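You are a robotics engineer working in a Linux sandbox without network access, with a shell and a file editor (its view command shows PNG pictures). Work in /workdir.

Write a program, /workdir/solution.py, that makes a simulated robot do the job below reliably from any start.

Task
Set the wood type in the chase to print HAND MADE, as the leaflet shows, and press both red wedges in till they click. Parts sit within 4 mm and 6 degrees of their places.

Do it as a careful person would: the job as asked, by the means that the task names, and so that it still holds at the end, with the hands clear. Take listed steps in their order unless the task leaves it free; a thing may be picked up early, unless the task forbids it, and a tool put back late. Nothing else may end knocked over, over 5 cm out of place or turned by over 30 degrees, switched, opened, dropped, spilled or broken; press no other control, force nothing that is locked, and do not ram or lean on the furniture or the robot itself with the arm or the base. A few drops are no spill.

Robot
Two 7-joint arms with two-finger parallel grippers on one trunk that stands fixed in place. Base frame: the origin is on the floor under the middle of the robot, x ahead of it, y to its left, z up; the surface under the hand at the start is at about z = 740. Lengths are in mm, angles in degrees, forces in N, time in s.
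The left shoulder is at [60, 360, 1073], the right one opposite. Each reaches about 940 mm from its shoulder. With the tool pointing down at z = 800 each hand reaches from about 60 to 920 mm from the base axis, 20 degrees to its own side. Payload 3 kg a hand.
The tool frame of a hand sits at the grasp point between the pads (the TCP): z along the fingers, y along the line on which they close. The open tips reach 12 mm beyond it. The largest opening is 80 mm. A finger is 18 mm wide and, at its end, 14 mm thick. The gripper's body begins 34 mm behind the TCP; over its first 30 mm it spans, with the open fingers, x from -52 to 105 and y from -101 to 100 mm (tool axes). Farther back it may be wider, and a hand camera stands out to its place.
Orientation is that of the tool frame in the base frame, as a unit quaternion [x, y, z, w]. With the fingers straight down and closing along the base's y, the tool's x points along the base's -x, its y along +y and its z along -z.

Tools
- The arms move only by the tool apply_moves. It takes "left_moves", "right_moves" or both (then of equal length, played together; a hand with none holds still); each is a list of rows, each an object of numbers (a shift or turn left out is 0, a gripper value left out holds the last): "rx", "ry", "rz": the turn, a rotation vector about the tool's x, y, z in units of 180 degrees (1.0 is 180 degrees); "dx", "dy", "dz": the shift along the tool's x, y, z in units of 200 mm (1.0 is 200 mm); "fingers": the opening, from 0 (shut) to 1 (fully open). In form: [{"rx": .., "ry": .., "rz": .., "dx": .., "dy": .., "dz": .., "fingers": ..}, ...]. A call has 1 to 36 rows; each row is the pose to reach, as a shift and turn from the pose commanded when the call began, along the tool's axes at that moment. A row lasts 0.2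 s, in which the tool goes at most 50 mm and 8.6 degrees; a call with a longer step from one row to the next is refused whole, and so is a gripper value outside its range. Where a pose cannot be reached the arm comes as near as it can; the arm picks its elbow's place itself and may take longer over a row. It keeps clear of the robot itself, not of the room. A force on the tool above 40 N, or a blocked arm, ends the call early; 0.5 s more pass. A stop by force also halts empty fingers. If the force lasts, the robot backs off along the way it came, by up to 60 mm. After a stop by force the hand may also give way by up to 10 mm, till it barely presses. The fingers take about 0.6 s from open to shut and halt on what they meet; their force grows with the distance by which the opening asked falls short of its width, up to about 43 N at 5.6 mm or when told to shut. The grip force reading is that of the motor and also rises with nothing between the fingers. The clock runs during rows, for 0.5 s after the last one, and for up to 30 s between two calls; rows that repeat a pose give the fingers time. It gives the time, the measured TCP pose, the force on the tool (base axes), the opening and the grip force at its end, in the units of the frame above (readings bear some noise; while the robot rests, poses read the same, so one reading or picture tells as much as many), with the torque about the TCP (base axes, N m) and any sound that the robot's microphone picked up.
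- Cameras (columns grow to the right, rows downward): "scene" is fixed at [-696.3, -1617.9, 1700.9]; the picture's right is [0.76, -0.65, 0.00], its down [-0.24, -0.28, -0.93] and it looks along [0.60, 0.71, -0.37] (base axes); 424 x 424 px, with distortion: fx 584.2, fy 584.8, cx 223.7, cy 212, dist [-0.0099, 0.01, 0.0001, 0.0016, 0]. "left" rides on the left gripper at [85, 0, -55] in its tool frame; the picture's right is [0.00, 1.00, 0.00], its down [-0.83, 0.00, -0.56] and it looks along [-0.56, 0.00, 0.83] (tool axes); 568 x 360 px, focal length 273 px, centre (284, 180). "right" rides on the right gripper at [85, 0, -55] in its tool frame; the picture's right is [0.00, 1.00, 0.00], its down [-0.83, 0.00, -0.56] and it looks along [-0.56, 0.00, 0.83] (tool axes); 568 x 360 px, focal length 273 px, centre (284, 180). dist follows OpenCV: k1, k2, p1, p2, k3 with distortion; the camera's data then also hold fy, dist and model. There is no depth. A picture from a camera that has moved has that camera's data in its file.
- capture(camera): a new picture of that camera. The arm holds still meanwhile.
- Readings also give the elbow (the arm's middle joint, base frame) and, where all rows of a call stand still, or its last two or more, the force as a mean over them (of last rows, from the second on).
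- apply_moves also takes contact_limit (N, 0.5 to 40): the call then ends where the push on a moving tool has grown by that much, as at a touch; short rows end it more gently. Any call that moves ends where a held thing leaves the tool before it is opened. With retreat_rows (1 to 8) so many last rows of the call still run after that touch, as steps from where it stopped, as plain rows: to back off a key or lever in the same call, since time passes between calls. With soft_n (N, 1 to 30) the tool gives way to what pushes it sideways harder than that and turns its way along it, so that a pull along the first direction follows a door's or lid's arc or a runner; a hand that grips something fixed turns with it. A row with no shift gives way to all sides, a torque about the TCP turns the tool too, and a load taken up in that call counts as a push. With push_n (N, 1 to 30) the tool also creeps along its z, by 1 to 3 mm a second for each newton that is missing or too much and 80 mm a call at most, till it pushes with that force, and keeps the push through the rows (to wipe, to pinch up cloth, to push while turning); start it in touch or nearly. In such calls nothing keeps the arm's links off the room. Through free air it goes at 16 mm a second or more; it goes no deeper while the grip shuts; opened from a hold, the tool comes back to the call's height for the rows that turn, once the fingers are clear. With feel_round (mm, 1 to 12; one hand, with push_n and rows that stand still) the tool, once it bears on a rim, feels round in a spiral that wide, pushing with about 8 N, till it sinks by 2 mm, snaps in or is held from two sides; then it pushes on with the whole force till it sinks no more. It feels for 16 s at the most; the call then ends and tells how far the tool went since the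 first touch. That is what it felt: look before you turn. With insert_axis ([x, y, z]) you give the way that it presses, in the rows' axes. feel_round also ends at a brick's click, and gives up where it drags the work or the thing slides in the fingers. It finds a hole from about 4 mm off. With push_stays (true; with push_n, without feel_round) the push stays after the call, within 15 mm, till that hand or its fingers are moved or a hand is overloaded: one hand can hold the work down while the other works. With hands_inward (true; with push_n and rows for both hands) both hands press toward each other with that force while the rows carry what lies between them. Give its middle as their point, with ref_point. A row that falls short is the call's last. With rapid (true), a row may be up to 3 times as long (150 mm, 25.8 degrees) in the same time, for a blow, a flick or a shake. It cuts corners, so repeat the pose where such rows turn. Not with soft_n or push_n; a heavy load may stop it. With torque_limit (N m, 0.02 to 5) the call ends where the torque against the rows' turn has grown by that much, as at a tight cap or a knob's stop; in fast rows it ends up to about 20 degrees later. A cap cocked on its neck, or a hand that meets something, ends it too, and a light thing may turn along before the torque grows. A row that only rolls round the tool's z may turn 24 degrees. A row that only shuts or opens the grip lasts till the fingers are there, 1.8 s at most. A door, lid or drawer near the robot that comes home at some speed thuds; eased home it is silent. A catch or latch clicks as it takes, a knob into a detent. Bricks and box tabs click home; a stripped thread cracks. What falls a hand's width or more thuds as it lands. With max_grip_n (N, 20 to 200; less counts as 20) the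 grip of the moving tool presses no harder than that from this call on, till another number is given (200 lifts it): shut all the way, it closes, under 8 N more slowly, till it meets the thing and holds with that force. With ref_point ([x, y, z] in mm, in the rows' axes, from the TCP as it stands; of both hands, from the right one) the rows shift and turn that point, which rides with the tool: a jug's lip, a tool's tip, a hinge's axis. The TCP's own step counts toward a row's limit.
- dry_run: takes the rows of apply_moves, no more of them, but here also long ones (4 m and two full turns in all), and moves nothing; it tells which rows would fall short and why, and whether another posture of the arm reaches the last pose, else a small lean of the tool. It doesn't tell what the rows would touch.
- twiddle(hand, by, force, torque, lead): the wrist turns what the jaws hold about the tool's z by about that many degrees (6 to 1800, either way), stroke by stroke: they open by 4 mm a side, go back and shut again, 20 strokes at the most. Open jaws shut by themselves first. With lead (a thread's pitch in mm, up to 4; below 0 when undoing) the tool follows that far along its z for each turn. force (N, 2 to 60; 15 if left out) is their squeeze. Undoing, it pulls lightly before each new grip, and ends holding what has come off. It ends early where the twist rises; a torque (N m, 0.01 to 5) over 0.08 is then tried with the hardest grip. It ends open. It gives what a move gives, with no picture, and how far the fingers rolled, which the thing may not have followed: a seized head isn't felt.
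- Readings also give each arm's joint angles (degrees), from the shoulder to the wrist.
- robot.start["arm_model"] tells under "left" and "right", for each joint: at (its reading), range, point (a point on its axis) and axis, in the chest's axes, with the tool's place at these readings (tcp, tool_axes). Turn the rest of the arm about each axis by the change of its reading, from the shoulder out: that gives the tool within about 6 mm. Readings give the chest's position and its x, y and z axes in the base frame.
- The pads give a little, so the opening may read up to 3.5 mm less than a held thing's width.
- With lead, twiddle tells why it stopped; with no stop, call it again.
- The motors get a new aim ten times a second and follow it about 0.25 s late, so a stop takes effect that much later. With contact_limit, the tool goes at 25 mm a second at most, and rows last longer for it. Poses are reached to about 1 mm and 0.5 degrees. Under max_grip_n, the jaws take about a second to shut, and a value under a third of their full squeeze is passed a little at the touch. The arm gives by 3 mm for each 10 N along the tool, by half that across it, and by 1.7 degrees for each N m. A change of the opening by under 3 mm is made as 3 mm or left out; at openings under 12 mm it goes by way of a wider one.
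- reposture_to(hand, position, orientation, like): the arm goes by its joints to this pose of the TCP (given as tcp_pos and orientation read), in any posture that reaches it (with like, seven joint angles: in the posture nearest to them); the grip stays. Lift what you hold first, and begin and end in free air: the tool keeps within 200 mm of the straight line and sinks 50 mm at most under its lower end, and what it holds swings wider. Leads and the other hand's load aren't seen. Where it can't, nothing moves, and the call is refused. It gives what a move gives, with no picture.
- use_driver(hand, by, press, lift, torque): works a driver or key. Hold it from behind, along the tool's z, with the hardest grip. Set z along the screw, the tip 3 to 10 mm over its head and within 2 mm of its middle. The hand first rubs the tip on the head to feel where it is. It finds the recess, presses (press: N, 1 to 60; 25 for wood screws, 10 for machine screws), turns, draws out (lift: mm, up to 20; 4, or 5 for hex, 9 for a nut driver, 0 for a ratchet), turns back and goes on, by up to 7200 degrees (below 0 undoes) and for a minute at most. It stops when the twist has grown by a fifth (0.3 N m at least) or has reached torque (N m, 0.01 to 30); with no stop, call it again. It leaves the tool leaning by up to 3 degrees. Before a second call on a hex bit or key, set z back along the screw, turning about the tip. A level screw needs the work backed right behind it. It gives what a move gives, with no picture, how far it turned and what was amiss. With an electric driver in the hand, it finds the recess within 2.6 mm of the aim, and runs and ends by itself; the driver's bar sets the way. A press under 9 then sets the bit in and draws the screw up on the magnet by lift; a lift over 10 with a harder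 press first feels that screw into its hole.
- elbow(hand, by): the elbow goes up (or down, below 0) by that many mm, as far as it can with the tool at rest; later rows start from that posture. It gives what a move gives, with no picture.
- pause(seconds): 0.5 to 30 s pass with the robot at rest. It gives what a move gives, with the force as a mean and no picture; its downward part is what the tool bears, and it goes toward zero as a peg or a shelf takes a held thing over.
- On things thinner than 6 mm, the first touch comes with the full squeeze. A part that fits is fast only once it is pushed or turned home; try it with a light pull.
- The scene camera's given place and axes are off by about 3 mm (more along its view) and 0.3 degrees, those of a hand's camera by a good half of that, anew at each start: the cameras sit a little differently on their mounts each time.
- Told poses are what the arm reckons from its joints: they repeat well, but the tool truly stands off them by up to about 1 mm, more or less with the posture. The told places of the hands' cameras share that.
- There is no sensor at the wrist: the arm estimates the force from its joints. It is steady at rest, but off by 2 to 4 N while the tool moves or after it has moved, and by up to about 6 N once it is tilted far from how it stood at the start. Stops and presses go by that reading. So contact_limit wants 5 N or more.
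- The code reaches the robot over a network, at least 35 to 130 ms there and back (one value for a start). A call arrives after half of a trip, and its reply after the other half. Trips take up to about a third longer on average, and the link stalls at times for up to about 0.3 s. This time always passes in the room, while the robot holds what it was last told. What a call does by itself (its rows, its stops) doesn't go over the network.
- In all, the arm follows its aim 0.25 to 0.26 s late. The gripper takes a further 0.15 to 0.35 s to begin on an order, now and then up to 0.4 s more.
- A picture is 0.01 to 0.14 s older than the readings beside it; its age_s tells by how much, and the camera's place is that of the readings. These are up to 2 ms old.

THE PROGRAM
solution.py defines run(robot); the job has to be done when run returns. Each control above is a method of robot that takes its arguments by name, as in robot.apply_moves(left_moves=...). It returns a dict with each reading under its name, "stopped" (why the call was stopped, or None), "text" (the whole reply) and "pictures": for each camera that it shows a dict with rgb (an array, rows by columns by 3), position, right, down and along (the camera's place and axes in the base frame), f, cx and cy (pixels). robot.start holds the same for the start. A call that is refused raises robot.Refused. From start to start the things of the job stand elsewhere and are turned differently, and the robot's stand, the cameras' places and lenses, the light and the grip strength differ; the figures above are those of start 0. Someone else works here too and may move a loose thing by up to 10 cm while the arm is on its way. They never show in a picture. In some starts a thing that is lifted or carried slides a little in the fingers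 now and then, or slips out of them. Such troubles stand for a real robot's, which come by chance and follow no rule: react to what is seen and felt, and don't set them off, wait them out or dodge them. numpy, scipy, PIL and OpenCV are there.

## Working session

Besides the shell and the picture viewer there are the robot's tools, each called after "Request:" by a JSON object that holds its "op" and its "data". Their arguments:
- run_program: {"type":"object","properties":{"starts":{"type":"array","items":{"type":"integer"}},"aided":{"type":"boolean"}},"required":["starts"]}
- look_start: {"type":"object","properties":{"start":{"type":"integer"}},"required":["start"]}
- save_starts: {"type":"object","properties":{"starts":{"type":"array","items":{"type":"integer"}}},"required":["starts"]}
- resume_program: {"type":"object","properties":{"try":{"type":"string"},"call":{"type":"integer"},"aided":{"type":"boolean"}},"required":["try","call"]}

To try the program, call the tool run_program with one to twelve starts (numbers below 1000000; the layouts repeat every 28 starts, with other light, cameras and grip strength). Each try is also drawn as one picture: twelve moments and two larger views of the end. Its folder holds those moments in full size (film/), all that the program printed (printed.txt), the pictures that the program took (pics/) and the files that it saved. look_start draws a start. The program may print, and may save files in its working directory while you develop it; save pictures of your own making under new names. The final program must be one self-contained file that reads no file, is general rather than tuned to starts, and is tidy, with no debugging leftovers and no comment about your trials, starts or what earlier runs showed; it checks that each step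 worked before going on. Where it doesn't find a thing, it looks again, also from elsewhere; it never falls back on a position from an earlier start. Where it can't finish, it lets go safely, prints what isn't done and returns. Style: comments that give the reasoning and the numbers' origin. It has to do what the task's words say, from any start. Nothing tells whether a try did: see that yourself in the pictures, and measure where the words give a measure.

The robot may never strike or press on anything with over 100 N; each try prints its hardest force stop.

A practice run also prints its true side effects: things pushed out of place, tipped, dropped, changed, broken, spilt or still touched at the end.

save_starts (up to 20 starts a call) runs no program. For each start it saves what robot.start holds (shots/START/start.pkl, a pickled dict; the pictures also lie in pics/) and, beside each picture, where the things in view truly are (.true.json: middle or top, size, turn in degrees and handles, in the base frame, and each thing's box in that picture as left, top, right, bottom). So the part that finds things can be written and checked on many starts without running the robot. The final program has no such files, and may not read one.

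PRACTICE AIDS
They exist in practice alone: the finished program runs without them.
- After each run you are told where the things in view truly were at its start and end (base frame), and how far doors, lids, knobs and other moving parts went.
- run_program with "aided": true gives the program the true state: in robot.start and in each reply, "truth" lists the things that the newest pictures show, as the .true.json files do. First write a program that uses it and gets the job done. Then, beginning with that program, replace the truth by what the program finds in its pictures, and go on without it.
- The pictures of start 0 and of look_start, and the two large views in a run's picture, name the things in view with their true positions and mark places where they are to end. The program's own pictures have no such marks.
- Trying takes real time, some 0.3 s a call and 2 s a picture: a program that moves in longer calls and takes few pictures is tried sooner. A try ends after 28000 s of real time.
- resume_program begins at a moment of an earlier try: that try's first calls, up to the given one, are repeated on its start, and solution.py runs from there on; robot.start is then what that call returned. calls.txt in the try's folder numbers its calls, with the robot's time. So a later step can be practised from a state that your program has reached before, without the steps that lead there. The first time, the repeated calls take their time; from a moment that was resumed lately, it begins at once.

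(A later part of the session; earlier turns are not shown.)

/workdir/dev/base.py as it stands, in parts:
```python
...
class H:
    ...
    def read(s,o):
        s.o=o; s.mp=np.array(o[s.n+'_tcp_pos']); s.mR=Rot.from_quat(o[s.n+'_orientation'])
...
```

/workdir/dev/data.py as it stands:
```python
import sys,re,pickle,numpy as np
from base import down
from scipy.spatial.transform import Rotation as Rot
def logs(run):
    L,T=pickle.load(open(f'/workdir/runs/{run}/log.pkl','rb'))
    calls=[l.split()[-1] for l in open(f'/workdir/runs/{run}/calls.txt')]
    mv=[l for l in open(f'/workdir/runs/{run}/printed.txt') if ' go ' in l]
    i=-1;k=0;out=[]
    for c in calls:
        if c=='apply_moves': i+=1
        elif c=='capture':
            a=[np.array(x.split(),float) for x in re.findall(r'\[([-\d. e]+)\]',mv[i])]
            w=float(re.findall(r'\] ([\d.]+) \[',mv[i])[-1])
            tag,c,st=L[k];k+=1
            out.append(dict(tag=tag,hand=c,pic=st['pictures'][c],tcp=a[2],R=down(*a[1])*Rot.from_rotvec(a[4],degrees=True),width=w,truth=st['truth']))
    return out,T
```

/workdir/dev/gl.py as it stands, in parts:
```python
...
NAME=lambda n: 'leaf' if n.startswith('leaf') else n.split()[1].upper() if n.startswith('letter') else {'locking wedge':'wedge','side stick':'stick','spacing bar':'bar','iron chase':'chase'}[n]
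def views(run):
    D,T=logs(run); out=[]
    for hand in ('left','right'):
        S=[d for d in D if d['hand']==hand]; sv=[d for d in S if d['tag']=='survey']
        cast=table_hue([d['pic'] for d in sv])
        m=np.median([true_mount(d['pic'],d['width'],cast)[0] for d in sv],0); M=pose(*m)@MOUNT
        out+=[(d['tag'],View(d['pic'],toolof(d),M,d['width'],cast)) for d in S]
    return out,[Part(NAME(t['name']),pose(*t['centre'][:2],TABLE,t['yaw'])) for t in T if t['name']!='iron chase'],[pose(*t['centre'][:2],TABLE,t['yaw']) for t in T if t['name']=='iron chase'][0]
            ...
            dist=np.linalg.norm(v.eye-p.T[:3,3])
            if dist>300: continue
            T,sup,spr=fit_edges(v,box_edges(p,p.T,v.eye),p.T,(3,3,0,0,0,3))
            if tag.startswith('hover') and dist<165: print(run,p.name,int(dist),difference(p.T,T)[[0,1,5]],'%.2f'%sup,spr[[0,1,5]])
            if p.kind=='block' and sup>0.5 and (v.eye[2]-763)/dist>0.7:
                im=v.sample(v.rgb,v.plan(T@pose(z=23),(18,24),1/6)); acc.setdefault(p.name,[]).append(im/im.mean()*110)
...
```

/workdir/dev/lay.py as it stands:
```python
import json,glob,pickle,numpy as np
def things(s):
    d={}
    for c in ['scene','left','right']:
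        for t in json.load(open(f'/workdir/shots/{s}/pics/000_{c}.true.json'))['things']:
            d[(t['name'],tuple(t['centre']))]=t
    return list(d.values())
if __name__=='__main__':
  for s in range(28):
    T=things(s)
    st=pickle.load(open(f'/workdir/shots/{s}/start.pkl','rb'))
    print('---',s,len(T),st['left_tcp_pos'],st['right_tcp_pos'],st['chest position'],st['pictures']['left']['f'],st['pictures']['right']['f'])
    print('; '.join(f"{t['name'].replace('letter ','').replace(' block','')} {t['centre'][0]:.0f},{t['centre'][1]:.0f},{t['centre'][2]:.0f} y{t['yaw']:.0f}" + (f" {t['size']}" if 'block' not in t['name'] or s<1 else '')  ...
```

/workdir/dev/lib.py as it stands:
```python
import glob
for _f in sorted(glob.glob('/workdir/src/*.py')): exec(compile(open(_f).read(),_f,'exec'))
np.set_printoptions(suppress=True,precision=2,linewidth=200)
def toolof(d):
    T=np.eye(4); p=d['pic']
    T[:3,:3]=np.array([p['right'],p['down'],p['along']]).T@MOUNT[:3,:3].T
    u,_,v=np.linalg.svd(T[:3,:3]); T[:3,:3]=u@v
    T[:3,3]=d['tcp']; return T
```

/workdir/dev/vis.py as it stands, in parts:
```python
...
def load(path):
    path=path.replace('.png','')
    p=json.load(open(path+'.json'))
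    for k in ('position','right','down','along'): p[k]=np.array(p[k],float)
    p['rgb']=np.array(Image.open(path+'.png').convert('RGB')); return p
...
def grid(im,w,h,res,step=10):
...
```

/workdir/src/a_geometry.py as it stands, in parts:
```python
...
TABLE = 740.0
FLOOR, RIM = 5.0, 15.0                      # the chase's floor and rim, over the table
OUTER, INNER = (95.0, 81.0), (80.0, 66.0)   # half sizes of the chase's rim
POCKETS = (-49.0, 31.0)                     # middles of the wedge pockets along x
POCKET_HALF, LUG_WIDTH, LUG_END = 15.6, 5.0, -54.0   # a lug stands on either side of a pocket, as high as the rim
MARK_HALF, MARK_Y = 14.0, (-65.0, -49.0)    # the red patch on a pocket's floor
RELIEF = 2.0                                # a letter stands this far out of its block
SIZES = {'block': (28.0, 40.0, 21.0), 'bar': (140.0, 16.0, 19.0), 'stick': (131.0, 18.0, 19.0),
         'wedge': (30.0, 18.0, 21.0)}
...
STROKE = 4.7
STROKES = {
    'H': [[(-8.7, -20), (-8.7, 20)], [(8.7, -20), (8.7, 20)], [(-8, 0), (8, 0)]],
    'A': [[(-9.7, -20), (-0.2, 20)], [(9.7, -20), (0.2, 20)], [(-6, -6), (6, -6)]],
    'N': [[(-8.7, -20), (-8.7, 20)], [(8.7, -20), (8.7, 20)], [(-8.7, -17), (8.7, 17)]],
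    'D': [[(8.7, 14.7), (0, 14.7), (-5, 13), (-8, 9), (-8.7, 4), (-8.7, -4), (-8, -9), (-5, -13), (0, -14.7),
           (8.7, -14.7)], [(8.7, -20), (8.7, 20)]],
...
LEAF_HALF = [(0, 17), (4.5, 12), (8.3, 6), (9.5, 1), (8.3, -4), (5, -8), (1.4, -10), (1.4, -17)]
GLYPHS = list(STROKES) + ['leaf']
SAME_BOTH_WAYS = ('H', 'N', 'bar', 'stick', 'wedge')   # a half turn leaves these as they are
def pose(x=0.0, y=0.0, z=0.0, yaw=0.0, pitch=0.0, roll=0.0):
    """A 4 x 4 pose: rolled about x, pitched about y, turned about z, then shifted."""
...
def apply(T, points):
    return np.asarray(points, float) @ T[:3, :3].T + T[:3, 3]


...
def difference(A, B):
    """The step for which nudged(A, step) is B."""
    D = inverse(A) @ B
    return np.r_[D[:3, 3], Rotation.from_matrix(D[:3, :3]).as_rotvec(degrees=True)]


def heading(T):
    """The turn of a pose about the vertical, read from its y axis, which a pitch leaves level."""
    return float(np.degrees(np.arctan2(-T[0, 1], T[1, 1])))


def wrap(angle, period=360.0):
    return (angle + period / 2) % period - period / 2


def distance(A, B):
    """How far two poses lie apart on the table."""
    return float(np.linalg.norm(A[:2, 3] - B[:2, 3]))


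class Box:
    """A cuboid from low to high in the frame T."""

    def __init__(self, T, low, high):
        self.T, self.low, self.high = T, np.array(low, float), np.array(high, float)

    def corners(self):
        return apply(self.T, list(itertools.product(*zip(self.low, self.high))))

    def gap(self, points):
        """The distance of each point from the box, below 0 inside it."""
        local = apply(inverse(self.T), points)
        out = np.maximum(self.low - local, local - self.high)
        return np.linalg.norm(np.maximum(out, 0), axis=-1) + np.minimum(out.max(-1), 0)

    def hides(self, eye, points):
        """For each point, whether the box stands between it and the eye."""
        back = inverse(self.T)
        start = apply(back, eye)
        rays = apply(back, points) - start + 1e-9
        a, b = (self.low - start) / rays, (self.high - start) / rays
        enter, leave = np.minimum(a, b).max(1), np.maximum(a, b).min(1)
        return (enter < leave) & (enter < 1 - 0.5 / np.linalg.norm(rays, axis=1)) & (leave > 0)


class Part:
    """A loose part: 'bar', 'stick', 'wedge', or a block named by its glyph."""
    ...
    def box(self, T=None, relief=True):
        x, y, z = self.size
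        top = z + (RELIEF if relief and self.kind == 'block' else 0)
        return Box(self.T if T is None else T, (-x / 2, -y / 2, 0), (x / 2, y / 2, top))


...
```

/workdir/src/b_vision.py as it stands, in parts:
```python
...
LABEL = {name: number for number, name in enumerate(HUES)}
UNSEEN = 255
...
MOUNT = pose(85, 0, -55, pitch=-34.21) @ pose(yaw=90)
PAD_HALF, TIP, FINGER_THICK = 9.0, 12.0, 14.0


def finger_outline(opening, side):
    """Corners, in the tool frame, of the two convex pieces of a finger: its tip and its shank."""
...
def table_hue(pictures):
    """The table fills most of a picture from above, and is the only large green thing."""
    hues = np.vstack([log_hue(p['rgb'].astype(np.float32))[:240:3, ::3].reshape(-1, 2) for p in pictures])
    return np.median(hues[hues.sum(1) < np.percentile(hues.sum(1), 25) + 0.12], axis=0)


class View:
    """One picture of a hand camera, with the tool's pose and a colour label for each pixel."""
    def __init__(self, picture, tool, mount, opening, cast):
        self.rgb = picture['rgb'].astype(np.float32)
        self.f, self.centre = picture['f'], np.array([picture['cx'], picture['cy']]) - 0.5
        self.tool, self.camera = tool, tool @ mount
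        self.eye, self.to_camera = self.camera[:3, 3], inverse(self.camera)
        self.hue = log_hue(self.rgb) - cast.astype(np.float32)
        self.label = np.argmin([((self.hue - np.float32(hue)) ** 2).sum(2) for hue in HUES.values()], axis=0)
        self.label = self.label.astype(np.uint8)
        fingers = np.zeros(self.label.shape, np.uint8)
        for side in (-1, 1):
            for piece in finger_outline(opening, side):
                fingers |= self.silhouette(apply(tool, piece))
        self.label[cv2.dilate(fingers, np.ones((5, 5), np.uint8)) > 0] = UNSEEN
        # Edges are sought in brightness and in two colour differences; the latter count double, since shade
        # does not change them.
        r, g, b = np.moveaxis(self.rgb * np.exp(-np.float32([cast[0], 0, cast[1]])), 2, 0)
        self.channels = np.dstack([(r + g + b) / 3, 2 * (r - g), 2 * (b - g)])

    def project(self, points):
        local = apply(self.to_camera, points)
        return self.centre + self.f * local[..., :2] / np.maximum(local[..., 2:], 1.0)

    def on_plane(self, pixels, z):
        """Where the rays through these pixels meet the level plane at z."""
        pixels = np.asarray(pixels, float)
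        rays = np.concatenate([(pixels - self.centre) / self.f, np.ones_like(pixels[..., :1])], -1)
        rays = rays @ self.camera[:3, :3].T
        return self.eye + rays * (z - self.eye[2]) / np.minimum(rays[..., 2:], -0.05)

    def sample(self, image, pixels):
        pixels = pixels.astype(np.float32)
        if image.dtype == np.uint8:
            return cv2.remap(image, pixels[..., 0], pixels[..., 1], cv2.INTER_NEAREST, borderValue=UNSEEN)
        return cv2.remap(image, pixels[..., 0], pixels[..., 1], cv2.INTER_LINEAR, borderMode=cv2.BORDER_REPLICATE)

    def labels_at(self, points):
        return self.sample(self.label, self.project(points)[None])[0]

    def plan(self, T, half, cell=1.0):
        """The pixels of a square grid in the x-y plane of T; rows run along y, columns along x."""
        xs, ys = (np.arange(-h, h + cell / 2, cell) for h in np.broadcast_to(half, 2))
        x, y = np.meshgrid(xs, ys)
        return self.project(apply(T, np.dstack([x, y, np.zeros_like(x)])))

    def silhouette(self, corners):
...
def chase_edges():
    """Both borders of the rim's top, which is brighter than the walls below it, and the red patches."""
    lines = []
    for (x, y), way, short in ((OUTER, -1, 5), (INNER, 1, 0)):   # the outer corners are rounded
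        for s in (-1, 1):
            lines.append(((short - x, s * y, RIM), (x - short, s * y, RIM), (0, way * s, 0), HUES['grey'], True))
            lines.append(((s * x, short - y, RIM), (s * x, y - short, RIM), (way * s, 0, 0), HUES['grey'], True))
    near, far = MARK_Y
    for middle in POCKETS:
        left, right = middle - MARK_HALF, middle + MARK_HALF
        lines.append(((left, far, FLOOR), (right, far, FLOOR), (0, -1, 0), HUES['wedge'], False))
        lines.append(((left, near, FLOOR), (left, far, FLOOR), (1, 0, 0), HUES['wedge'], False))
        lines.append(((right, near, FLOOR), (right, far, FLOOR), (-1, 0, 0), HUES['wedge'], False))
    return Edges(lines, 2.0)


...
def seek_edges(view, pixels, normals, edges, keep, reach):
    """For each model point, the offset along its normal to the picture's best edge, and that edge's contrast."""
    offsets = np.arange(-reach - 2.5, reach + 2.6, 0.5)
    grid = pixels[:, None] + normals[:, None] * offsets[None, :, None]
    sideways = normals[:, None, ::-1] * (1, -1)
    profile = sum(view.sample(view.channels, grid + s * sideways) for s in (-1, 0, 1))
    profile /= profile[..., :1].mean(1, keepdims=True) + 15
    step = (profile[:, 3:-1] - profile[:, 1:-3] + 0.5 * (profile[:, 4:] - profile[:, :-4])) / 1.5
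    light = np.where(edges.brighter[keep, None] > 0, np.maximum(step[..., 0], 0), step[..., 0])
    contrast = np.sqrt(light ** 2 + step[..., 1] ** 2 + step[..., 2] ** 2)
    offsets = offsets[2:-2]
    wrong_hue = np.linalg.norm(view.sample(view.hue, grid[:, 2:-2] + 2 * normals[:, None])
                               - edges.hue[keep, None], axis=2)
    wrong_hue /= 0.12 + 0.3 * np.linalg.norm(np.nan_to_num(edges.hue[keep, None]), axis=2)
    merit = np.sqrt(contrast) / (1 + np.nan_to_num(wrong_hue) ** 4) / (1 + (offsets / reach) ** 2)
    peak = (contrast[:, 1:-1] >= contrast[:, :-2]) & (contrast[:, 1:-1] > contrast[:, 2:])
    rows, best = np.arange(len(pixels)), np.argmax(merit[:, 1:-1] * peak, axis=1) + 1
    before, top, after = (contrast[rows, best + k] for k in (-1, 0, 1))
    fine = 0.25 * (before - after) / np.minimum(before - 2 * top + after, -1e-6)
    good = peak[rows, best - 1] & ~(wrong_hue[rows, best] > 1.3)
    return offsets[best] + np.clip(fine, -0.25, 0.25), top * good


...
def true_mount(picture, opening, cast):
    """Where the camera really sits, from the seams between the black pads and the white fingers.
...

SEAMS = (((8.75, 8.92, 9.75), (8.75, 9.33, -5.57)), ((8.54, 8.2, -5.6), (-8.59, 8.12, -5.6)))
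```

```bash
cd /workdir && python3 - <<'EOF'
import re
s=open('src/b_vision.py').read()
s=s.replace("""    for (x, y), way, short in ((OUTER, -1, 5), (INNER, 1, 0)):   # the outer corners are rounded
""","""    for (x, y), way, short in ((np.subtract(OUTER, 0.7), -1, 5), (INNER, 1, 0)):   # the outside is rounded off
""")
s=s.replace("""    near, far = MARK_Y
""","""    (near, far), z = MARK_Y, FLOOR + 0.7
""").replace("((left, far, FLOOR), (right, far, FLOOR)","((left, far, z), (right, far, z)").replace("((left, near, FLOOR), (left, far, FLOOR)","((left, near, z), (left, far, z)").replace("((right, near, FLOOR), (right, far, FLOOR)","((right, near, z), (right, far, z)")
s=s.replace("""    return offsets[best] + np.clip(fine, -0.25, 0.25), top * good""","""    bleed = 0.28 * step[rows, best, 0] / (top + 1e-9)   # blur carries the brighter side this far over the edge
    return offsets[best] + np.clip(fine, -0.25, 0.25) + bleed, top * good""")
s=s.replace("\n\nSEAMS = (((8.75, 8.92, 9.75), (8.75, 9.33, -5.57)), ((8.54, 8.2, -5.6), (-8.59, 8.12, -5.6)))\n","")
s=s.replace("PAD_HALF, TIP, FINGER_THICK = 9.0, 12.0, 14.0\n","""PAD_HALF, TIP, FINGER_THICK = 9.0, 12.0, 14.0
# Two seams between a black pad and its white finger, in the tool frame, y counted from the pad's face.
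SEAMS = (((8.75, 8.92, 9.75), (8.75, 9.33, -5.57)), ((8.54, 8.2, -5.6), (-8.59, 8.12, -5.6)))
""")
open('src/b_vision.py','w').write(s)
s=open('src/a_geometry.py').read()
s=s.replace("MARK_HALF, MARK_Y = 14.0,","MARK_HALF, MARK_Y = 13.7,")
open('src/a_geometry.py','w').write(s)
EOF
cd dev && python3 ba2.py | grep -A7 rms | head -8; sed -i 's/if dist>300/if dist>420/; s/dist>0.7:/dist>0.62:/; s/if tag.startswith(.hover.) and dist<165/if 0/' gl.py && python3 gl.py
```

```text
rms 0.4332776715621084 {'outx': 0.34, 'inx': 0.13, 'outy+': 0.57, 'iny+': 0.04, 'outy-': 0.01, 'iny-': 0.54, 'm0l': 0.01, 'm0r': -0.19, 'm1l': -0.35, 'm1r': 0.21, 'mfar': -0.09} markz -0.09 pxbias 0.23
[[-0.02  0.02 -0.02  0.    0.22 -0.03  0.  ]
 [-0.07 -0.04  0.02  0.07  0.06  0.08  0.  ]
 [ 0.01  0.03  0.12  0.05 -0.28  0.08  0.  ]
 [ 0.01 -0.05  0.13 -0.04 -0.13  0.06 -0.  ]
 [ 0.09  0.02  0.07 -0.07  0.07  0.15  0.  ]
 [ 0.18 -0.05 -0.45 -0.1   0.   -0.46  0.  ]]
[ 0.04 -0.03  0.04  0.   -0.   -0.01] [0.33 0.42 0.26 0.2  0.13 0.1 ]
H 7; A 19; N 11; D 13; M 9; E 9; T 4; L 2; leaf 18; 
```

View /workdir/dev/m.png

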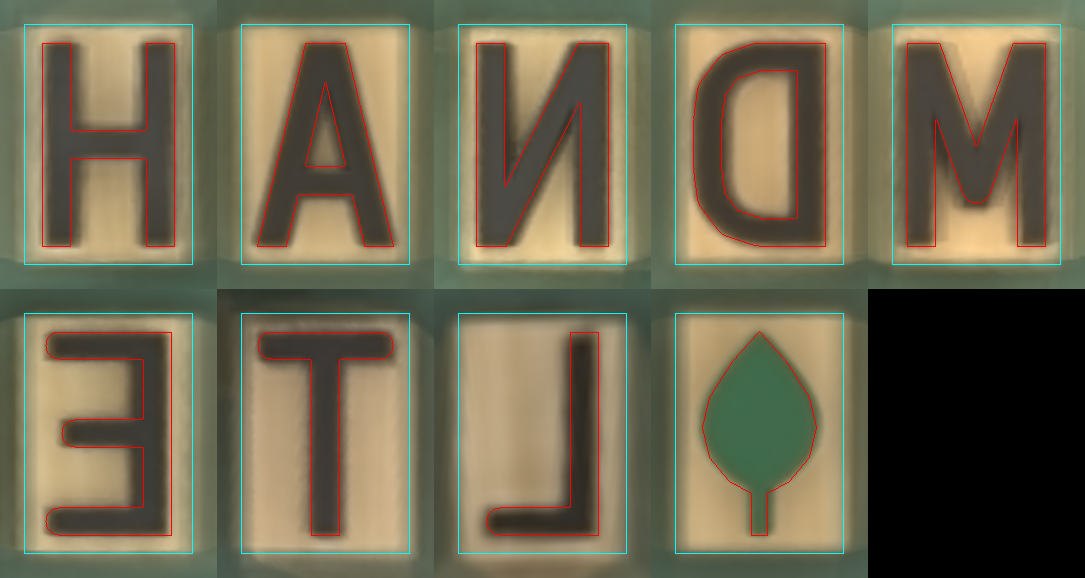

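```bash
cd /workdir && python3 - <<'EOF'
s=open('src/b_vision.py').read()
s=s.replace("np.subtract(OUTER, 0.7)","np.subtract(OUTER, 0.8)")
s=s.replace("""    def plan(self, T, half, cell=1.0):
        \"\"\"The pixels of a square grid in the x-y plane of T; rows run along y, columns along x.\"\"\"
        xs, ys = (np.arange(-h, h + cell / 2, cell) for h in np.broadcast_to(half, 2))
        x, y = np.meshgrid(xs, ys)
        return self.project(apply(T, np.dstack([x, y, np.zeros_like(x)])))
""","""    def plan(self, places, z):
        \"\"\"The labels at a grid of places (x, y) on the level plane at z.\"\"\"
        return self.sample(self.label, self.project(lifted(places, z)))

    def ground(self, cell, reach):
        \"\"\"A grid of places over the table in the picture, no farther from the camera than reach.\"\"\"
        height, width = self.label.shape
        corners = self.on_plane([(0, 0), (width, 0), (0, height), (width, height)], TABLE)[:, :2]
        corners = np.clip(corners, self.eye[:2] - reach, self.eye[:2] + reach)
        return grid(corners.min(0) - 60, corners.max(0) + 60, cell)
""")
s=s.replace("""        self.channels = np.dstack([(r + g + b) / 3, 2 * (r - g), 2 * (b - g)])
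""","""        self.channels = np.dstack([(r + g + b) / 3, 2 * (r - g), 2 * (b - g)])
        self.wood = r - 0.7 * b   # high on bare wood; low on a letter, even where it glares, and on the leaf
""")
s=s.replace("grid = pixels[:, None] + normals","lines = pixels[:, None] + normals").replace("view.sample(view.channels, grid + s * sideways)","view.sample(view.channels, lines + s * sideways)").replace("view.sample(view.hue, grid[:, 2:-2]","view.sample(view.hue, lines[:, 2:-2]")
open('src/b_vision.py','w').write(s)
s=open('src/a_geometry.py').read()
s=s.replace('''class Box:
''','''def grid(low, high, cell):
    """Places (x, y) from low to high; rows run along y, columns along x."""
    return np.dstack(np.meshgrid(*(np.arange(a, b + cell / 2, cell) for a, b in zip(low, high))))


def lifted(places, z):
    return np.concatenate([places, np.full_like(places[..., :1], z, float)], axis=-1)


class Box:
''')
open('src/a_geometry.py','w').write(s)
EOF
cat > src/c_finders.py <<'EOF'
# ---------------------------------------------------------------------------------------------------------------
# Finding things
# ---------------------------------------------------------------------------------------------------------------
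def draw_glyph(name, scale=10):
    """The raised part of a block's face as a mask, scale pixels to the mm; rows run along y."""
    def pixels(points):
        return np.round((np.array(points) + (14, 20)) * scale).astype(np.int32)

    mask, field = np.zeros((2, 40 * scale + 1, 28 * scale + 1), np.uint8)
    if name == 'leaf':
        cv2.fillPoly(mask, [pixels(LEAF_HALF + [(-x, y) for x, y in LEAF_HALF[::-1]])], 1)
    else:
        cv2.polylines(mask, [pixels(stroke) for stroke in STROKES[name]], False, 1, round(STROKE * scale))
    cv2.rectangle(field, pixels((-11.5, -17)), pixels((11.5, 17)), 1, -1)
    return mask & field


def unit_rows(rows):
    rows = rows - rows.mean(-1, keepdims=True)
    return rows / (np.linalg.norm(rows, axis=-1, keepdims=True) + 1e-6)


FACE = grid((-13, -19), (13, 19), 2.0).reshape(-1, 2)   # where a block's face is compared with the glyphs
FACES = unit_rows(np.array([-cv2.GaussianBlur(draw_glyph(name).astype(np.float32), (0, 0), 10)[10::20, 10::20].ravel()
                            for name in GLYPHS]))


def read_faces(view, poses):
    """How well a block at each of these poses matches each glyph, from -1 to 1."""
    face = lifted(FACE, SIZES['block'][2] + RELIEF / 2)
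    points = np.einsum('nij,kj->nki', poses[:, :3, :3], face) + poses[:, None, :3, 3]
    return unit_rows(view.sample(view.wood, view.project(points))) @ FACES.T


def poses_at(places, z, yaws):
    """Upright poses for every place with every turn."""
    poses = np.tile(np.array([pose(z=z, yaw=yaw) for yaw in yaws]), (len(places), 1, 1))
    poses[:, :2, 3] = np.repeat(places, len(yaws), axis=0)
    return poses


def read_block(view, T):
    """The block that stands near T, either way round, or None."""
    poses = poses_at(grid(T[:2, 3] - 2, T[:2, 3] + 2, 1.0).reshape(-1, 2), T[2, 3],
                     [heading(T) + flip + turn for flip in (0, 180) for turn in (-6, -3, 0, 3, 6)])
    scores = read_faces(view, poses)
    where, glyph = np.unravel_index(scores.argmax(), scores.shape)
    return Part(GLYPHS[glyph], poses[where], float(scores.max()))


def find_blocks(view, places, z):
    """Upright blocks that stand at the height z: their faces are tried wherever there is enough wood."""
    labels = view.plan(places, z + SIZES['block'][2])
    wood = ((labels == LABEL['block']) | (labels == LABEL['bar'])).astype(np.float32)
    disc = cv2.getStructuringElement(cv2.MORPH_ELLIPSE, (17, 17)).astype(np.float32)
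    spots = places[cv2.filter2D(wood, -1, disc / disc.sum()) > 0.4]
    if not 0 < len(spots) < 30000:
        return []
    yaws = np.arange(0, 180, 10.0)
    scores = []
    for yaw in yaws:
        turned = apply(pose(z=z, yaw=yaw), lifted(FACE, SIZES['block'][2] + RELIEF / 2))
        seen = unit_rows(view.sample(view.wood, view.project(lifted(spots, 0)[:, None] + turned)))
        scores.append((seen @ np.vstack([FACES, FACES[:, ::-1]]).T).max(1))
    best, turn = np.max(scores, axis=0), yaws[np.argmax(scores, axis=0)]
    tried, blocks = [], []
    while best.max() > 0.5:
        i = best.argmax()
        tried.append(read_block(view, pose(*spots[i], z, turn[i])))
        best[np.linalg.norm(spots - spots[i], axis=1) < 7] = 0
    for block in sorted(tried, key=lambda block: -block.score):
        if block.score > 0.6 and all(distance(block.T, other.T) > 24 for other in blocks):
            blocks.append(block)
    return blocks


def match_rectangles(layers, places, yaws):
    """The best place and turn of a pattern.  Each layer is a map of evidence with its rectangles and weights."""
    cell = places[0, 1, 0] - places[0, 0, 0]
    half = max(np.hypot(*np.maximum(np.abs(low), np.abs(high))) for _, shapes in layers for low, high, _ in shapes)
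    half = np.ceil(half / cell) * cell
    offsets = lifted(grid((-half, -half), (half, half), cell), 0)
    best = (-np.inf, None, None)
    for yaw in yaws:
        local = apply(pose(yaw=-yaw), offsets)[..., :2]
        score = 0
        for evidence, shapes in layers:
            kernel = sum(weight * np.clip(np.minimum(local - low, high - local) / cell + 0.5, 0, 1).prod(2)
                         for low, high, weight in shapes)
            score = score + cv2.filter2D(evidence, -1, np.float32(kernel * cell ** 2), borderType=cv2.BORDER_CONSTANT)
        if score.max() > best[0]:
            best = (float(score.max()), places.reshape(-1, 2)[score.argmax()], yaw)
    return best


def find_plain(view, places, z, kind):
    """Bars, sticks or wedges that lie at the height z.

    A place lies under a thing only if the thing's colour shows there both at its top and at its foot; that
    takes the side faces out of the outline.
    """
    x, y, height = SIZES[kind]
    top, foot = view.plan(places, z + height - 1), view.plan(places, z + 2)
    colours = [LABEL[kind]] + ([LABEL['block']] if kind == 'bar' else [])
    under = np.isin(top, colours) & np.isin(foot, colours)
    beside = ~(np.isin(top, colours + [UNSEEN]) & np.isin(foot, colours + [UNSEEN]))
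    evidence = np.float32(under * np.where(top == LABEL[kind], 1.0, 0.3) - beside)
    count, patches, boxes, _ = cv2.connectedComponentsWithStats(np.uint8(under & (top == LABEL[kind])))
    shapes = [((-x / 2, -y / 2), (x / 2, y / 2), 1.5), ((-x / 2 - 4, -y / 2 - 4), (x / 2 + 4, y / 2 + 4), -0.5)]
    found = []
    for left, up, wide, high, cells in boxes[1:]:
        crop = np.s_[max(up - 20, 0):up + high + 20, max(left - 20, 0):left + wide + 20]
        while 0.25 < cells * 4 / (x * y) < 4:
            score, place, yaw = match_rectangles([(evidence[crop], shapes)], places[crop], np.arange(0, 180, 360 / x))
            score /= x * y + 0.5 * ((x + 8) * (y + 8) - x * y)
            if score < 0.45:
                break
            found.append(Part(kind, pose(*place, z, yaw), score))
            taken = found[-1].box().gap(lifted(places[crop], z + 5)) < 2
            evidence[crop][taken] = -1
            cells -= taken.sum()
    return found


def find_chase(views, places):
    """The chase, from its grey rim with table round it; the red in the pockets tells which way it faces."""
    def evidence(name, z):
        labels = np.array([view.plan(places, TABLE + z) for view in views])
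        seen = (labels != UNSEEN).sum(0)
        return np.float32((2.0 * (labels == LABEL[name]).sum(0) - seen) / np.maximum(seen, 1))

    outer, inner = np.array(OUTER), np.array(INNER)
    rim = [(-outer, outer, 1), (-inner, inner, -1)]
    round_it = [(-outer - 20, outer + 20, 1), (-outer - 8, outer + 8, -1)]
    marks = [((x - MARK_HALF, MARK_Y[0]), (x + MARK_HALF, MARK_Y[1]), 3) for x in POCKETS]
    layers = [(evidence('grey', RIM), rim), (evidence('table', RIM / 2), round_it),
              (np.maximum(evidence('wedge', FLOOR) + 0.7, 0), marks)]
    score, place, yaw = match_rectangles(layers, places, np.arange(0, 360, 4))
    return pose(*place, TABLE, yaw), score / (4 * (outer.prod() - inner.prod()))
EOF
cat > dev/ft.py <<'EOF'
from gl import *
import time,sys,pickle
from lay import things
def startviews(s):
    st=pickle.load(open(f'/workdir/shots/{s}/start.pkl','rb')); out=[]
    for h in ('left','right'):
        d=dict(pic=st['pictures'][h],tcp=st[h+'_tcp_pos']); cast=table_hue([d['pic']])
        out.append(('start',View(d['pic'],toolof(d),pose(*true_mount(d['pic'],80,cast)[0])@MOUNT,80,cast)))
    T=things(s)
    return out,[Part(NAME(t['name']),pose(*t['centre'][:2],TABLE,t['yaw'])) for t in T if t['name']!='iron chase'],[pose(*t['centre'][:2],TABLE,t['yaw']) for t in T if t['name']=='iron chase'][0]
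if __name__=='__main__':
  for run in ['005_start0','005_start3','005_start5']:
    V,parts,C=views(run)
    t=time.time(); Cf,sc=find_chase([v for tag,v in V if tag=='survey'],grid((250,-450),(950,450),4.0)); print(run,'chase',difference(C,Cf),sc,time.time()-t)
    good={}
    for k,(tag,v) in enumerate(V):
        t=time.time(); pl=v.ground(2.0,420); F=find_blocks(v,pl,TABLE); t1=time.time()
        for kind in ('bar','stick','wedge'): F+=find_plain(v,pl,TABLE,kind)
        msg=[]
        for f in F:
            p=min(parts,key=lambda p:distance(p.T,f.T)); dy=wrap(heading(f.T)-heading(p.T),180 if p.name in SAME_BOTH_WAYS else 360)
            if p.name==f.name and distance(p.T,f.T)<8 and abs(dy)<12: good.setdefault(f.kind,[]).append(f.score)
            else: msg.append('FP %s %.2f (%s %d %d) r%d'%(f.name,f.score,p.name,distance(p.T,f.T),dy,distance(f.T,v.camera)))
        for p in parts:
            if not (v.labels_at(p.box().corners())==UNSEEN).any() and distance(p.T,v.camera)<400 and not any(distance(p.T,f.T)<8 for f in F): msg.append('MISS %s r%d'%(p.name,distance(p.T,v.camera)))
        if msg: print(k,tag[:6],'%.1f %.1f'%(t1-t,time.time()-t1),'; '.join(msg))
    print({k:(len(g),np.percentile(g,[0,10,50]).round(2).tolist()) for k,g in good.items()})
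EOF
cd dev && python3 ft.py
```

```text
005_start0 chase [-1.07  0.93  0.    0.    0.    2.  ] 2.153329815282091 0.6684143543243408
0 survey 1.7 0.2 FP leaf 0.66 (leaf 4 74) r430
1 survey 2.1 0.3 FP L 0.68 (D 9 114) r377
2 survey 1.9 0.1 FP T 0.73 (wedge 112 -73) r421; FP L 0.68 (leaf 170 -105) r356; FP T 0.64 (D 119 -41) r354; FP L 0.64 (D 102 139) r389; FP leaf 0.64 (D 87 -70) r348; FP L 0.62 (leaf 123 -12) r360
4 chase 0.8 0.1 FP L 0.62 (L 36 -180) r282
5 chase 1.3 0.0 FP L 0.62 (leaf 44 90) r205
6 chase 0.2 0.0 FP L 0.60 (A 48 96) r164
7 chase 0.4 0.0 FP L 0.63 (A 43 93) r201; FP L 0.62 (T 37 1) r187; FP L 0.61 (leaf 33 84) r120
8 hover  0.3 0.0 FP L 0.61 (A 44 58) r220
9 hover  0.6 0.0 FP L 0.65 (A 41 -85) r133; FP L 0.61 (leaf 32 -20) r235
10 hover  0.2 0.0 FP L 0.61 (E 36 3) r125
11 hover  0.6 0.0 FP M 0.71 (N 3 -1) r189
12 hover  0.4 0.1 FP L 0.63 (bar 35 -85) r144
13 survey 2.8 0.1 FP L 0.75 (M 437 102) r391; FP L 0.70 (M 475 102) r425; FP T 0.68 (L 450 96) r391; FP L 0.67 (L 450 -80) r379; FP T 0.62 (L 474 -84) r414
14 survey 1.6 0.1 FP L 0.63 (E 2 3) r484
15 survey 1.8 0.1 FP L 0.69 (leaf 112 -176) r212; FP L 0.67 (leaf 45 2) r234; FP L 0.67 (leaf 184 -15) r331; FP L 0.67 (D 122 173) r220; FP T 0.66 (leaf 132 81) r322; FP leaf 0.65 (D 89 52) r179; FP A 0.62 (leaf 140 7) r352; MISS leaf r280
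16 survey 2.2 0.1 FP L 0.77 (D 122 -147) r319; FP L 0.74 (M 445 99) r359; FP L 0.74 (D 96 -150) r291; FP T 0.70 (leaf 113 -142) r339; FP T 0.69 (M 419 -81) r333; FP L 0.68 (leaf 89 -142) r364; FP leaf 0.67 (D 88 59) r300; FP T 0.63 (M 435 -78) r346; FP A 0.60 (M 524 -35) r456
17 chase 0.8 0.1 FP T 0.63 (A 24 5) r193
18 chase 1.2 0.1 FP leaf 0.75 (leaf 3 170) r188; FP L 0.61 (D 37 97) r205
19 chase 0.6 0.0 FP leaf 0.86 (leaf 4 -180) r211; FP leaf 0.65 (A 9 -142) r254; FP L 0.65 (A 42 93) r156; FP L 0.62 (T 41 81) r265; FP T 0.61 (leaf 48 0) r170
20 chase 0.7 0.1 FP L 0.64 (A 44 99) r203; FP L 0.61 (leaf 48 -177) r270
21 hover  0.3 0.0 FP L 0.62 (A 55 179) r219
23 hover  0.2 0.2 MISS stick r188
24 hover  0.6 0.1 FP L 0.67 (M 30 -5) r152; FP leaf 0.63 (D 9 134) r324; FP L 0.62 (D 60 157) r274
{'block': (79, [0.62, 0.69, 0.85]), 'bar': (5, [0.47, 0.57, 0.81]), 'stick': (9, [0.46, 0.46, 0.84]), 'wedge': (7, [0.6, 0.63, 0.7])}
005_start3 chase [ 1.72  1.42  0.    0.    0.   -1.  ] 2.2497490861154246 0.7190766334533691
0 survey 0.8 0.0 FP T 0.83 (wedge 130 -8) r392; FP L 0.60 (A 128 104) r365
1 survey 1.3 0.2 FP T 0.88 (wedge 130 -8) r217; FP L 0.61 (bar 56 -83) r359; FP L 0.61 (wedge 23 -66) r444; MISS bar r314
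2 survey 2.0 0.3 FP T 0.93 (wedge 128 -8) r87; FP L 0.69 (D 114 2) r321; FP L 0.64 (H 263 -24) r347; FP L 0.64 (D 129 -45) r394; FP T 0.62 (H 218 79) r325; FP L 0.61 (D 93 -1) r286; FP L 0.60 (D 149 -175) r402
4 chase 0.5 0.1 FP T 0.81 (wedge 129 -8) r206; MISS bar r212
5 chase 1.2 0.1 FP T 0.77 (wedge 128 -8) r279; FP L 0.61 (bar 58 -84) r216; FP L 0.61 (E 38 0) r176; MISS bar r241
6 chase 0.1 0.0 FP L 0.70 (wedge 53 -42) r296
8 hover  0.4 0.1 FP L 0.68 (H 37 -37) r140; FP L 0.62 (H 7 -1) r167; FP L 0.60 (bar 57 -89) r9
9 hover  0.3 0.0 FP L 0.61 (E 44 -176) r174
10 hover  0.6 0.0 FP T 0.77 (wedge 131 -8) r222
11 hover  0.5 0.1 FP T 0.63 (wedge 132 -1) r227; FP L 0.61 (A 107 -112) r189
13 survey 1.4 0.2 FP L 0.91 (leaf 104 -72) r129
14 survey 2.1 0.3 FP L 0.91 (leaf 104 -72) r292
15 survey 3.4 0.4 FP T 0.90 (wedge 129 -8) r208; FP L 0.73 (D 129 -141) r207; FP L 0.70 (D 157 -131) r233; FP L 0.69 (D 264 22) r336; FP L 0.69 (D 166 32) r231; FP L 0.67 (D 123 38) r208; FP leaf 0.67 (leaf 8 -162) r318; FP L 0.64 (D 244 -61) r323; FP leaf 0.64 (D 115 -75) r183; FP L 0.62 (D 164 139) r238; FP L 0.62 (D 251 36) r335; FP L 0.61 (D 102 38) r185; FP L 0.61 (D 145 32) r207; FP A 0.60 (D 155 112) r236
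16 survey 1.6 0.2 FP L 0.72 (D 122 -101) r321; FP T 0.71 (D 100 -101) r298; FP L 0.70 (D 134 82) r394; FP L 0.63 (D 110 -51) r383
18 chase 0.8 0.1 FP A 0.62 (M 6 133) r360; FP L 0.61 (bar 66 -87) r191; MISS bar r235
19 chase 0.6 0.0 FP T 0.64 (wedge 129 -11) r257; FP L 0.61 (bar 102 50) r221; FP L 0.61 (E 45 90) r219
21 hover  0.3 0.1 FP L 0.61 (M 38 -178) r137
23 hover  0.4 0.1 FP L 0.63 (D 25 0) r80; FP L 0.61 (A 29 -1) r95
24 hover  1.2 0.3 FP T 0.64 (D 103 85) r269
25 hover  0.8 0.1 FP T 0.77 (wedge 128 -11) r227; FP D 0.64 (D 0 -171) r101; FP L 0.60 (wedge 90 82) r189
{'block': (54, [0.65, 0.71, 0.84]), 'bar': (12, [0.45, 0.56, 0.81]), 'wedge': (15, [0.59, 0.6, 0.69]), 'stick': (5, [0.49, 0.56, 0.84])}
005_start5 chase [ 0.03  1.    0.    0.    0.   -2.  ] 2.2120519539337473 0.7231793403625488
0 survey 1.5 0.3 FP T 0.65 (A 38 -105) r520
1 survey 1.7 0.3 FP T 0.87 (H 86 -83) r223
2 survey 2.5 0.3 FP T 0.93 (H 85 -83) r91; FP L 0.69 (A 137 85) r256; FP L 0.68 (stick 164 -9) r345; FP leaf 0.61 (A 115 -128) r287
3 survey 1.5 0.2 FP T 0.91 (H 84 -83) r193; FP A 0.61 (A 152 75) r430
4 chase 0.4 0.1 FP leaf 0.75 (A 1 2) r277; FP leaf 0.70 (leaf 4 162) r222; FP T 0.63 (H 87 -86) r242; FP L 0.61 (A 33 180) r246
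5 chase 1.1 0.1 FP leaf 0.89 (leaf 4 178) r311; FP L 0.69 (A 59 -90) r331; FP L 0.60 (H 45 1) r258
7 chase 0.3 0.0 FP L 0.60 (N 33 0) r155
8 hover  1.3 0.1 FP T 0.88 (H 85 -83) r60; FP L 0.63 (E 39 -179) r154; FP L 0.62 (A 57 -114) r136; FP L 0.60 (M 37 20) r208
9 hover  0.2 0.0 FP L 0.61 (leaf 34 4) r135
10 hover  0.7 0.1 FP T 0.73 (H 86 -83) r295
11 hover  1.2 0.2 FP T 0.83 (H 87 -83) r99; FP L 0.63 (bar 66 -90) r120; FP L 0.62 (bar 23 -75) r218; FP M 0.62 (E 13 87) r282; FP L 0.60 (E 54 -179) r219; MISS bar r171
12 hover  0.7 0.2 FP T 0.72 (E 55 54) r282; MISS bar r199
13 survey 4.7 0.1 FP L 0.89 (leaf 123 -20) r193; FP L 0.73 (stick 526 -63) r378; FP L 0.72 (stick 495 -63) r352; FP leaf 0.64 (stick 532 -66) r326; FP T 0.64 (stick 505 -66) r342; FP leaf 0.63 (stick 589 -63) r344; FP L 0.61 (stick 552 -63) r391
14 survey 1.4 0.1 FP L 0.95 (leaf 122 -20) r173; FP T 0.80 (H 83 -83) r402
15 survey 1.3 0.2 FP L 0.66 (A 156 115) r213; FP L 0.64 (A 251 108) r325; FP L 0.61 (A 129 -56) r225
16 survey 3.2 0.3 FP L 0.72 (stick 529 -66) r348; FP L 0.71 (stick 487 -66) r309; FP L 0.71 (stick 538 -60) r345; FP T 0.71 (stick 638 -26) r501; FP L 0.69 (A 141 148) r378; FP L 0.67 (stick 551 -59) r363; FP leaf 0.65 (stick 498 -66) r303; FP L 0.64 (stick 614 20) r476; FP L 0.61 (stick 505 26) r302; FP T 0.60 (stick 490 -69) r305; FP bar 0.46 (stick 487 -66) r284; FP bar 0.49 (stick 504 -66) r302
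18 chase 0.7 0.1 FP L 0.60 (A 46 180) r247
19 chase 0.3 0.0 FP L 0.63 (N 47 -3) r167
20 chase 0.6 0.0 FP L 0.61 (D 48 -176) r241; FP wedge 0.50 (N 103 17) r10
21 hover  0.3 0.0 FP L 0.60 (wedge 32 -16) r258
22 hover  0.5 0.0 FP L 0.64 (D 36 4) r127; FP L 0.61 (D 47 162) r186
23 hover  0.5 0.0 FP L 0.61 (A 32 2) r124
24 hover  0.3 0.0 FP L 0.60 (D 50 0) r192
25 hover  0.1 0.1 FP leaf 0.69 (A 5 -179) r254; FP L 0.61 (A 52 178) r207
{'block': (59, [0.6, 0.67, 0.82]), 'bar': (9, [0.57, 0.65, 0.79]), 'wedge': (19, [0.48, 0.57, 0.75]), 'stick': (5, [0.47, 0.63, 0.89])}
```

```bash
cd /workdir/dev && cat > lv.py <<'EOF'
from gl import *
import sys
PAL=np.zeros((256,3),np.uint8); PAL[:7]=[(40,110,60),(170,170,170),(240,210,120),(120,60,10),(255,0,0),(0,60,255),(0,255,0)]
def pair(v): return np.hstack([v.rgb.astype(np.uint8),PAL[v.label]])[::-1,::-1]
if __name__=='__main__':
    cache={}; rows=[]
    for a in sys.argv[1:]:
        r,k=a.split(':'); 
        if r not in cache: cache[r]=views('005_start'+r)[0]
        rows.append(pair(cache[r][int(k)][1]))
    cv2.imwrite('m.png',np.vstack(rows)[...,::-1])
EOF
python3 lv.py 3:4 0:23 5:11 5:20
```

```text
(no output)
```

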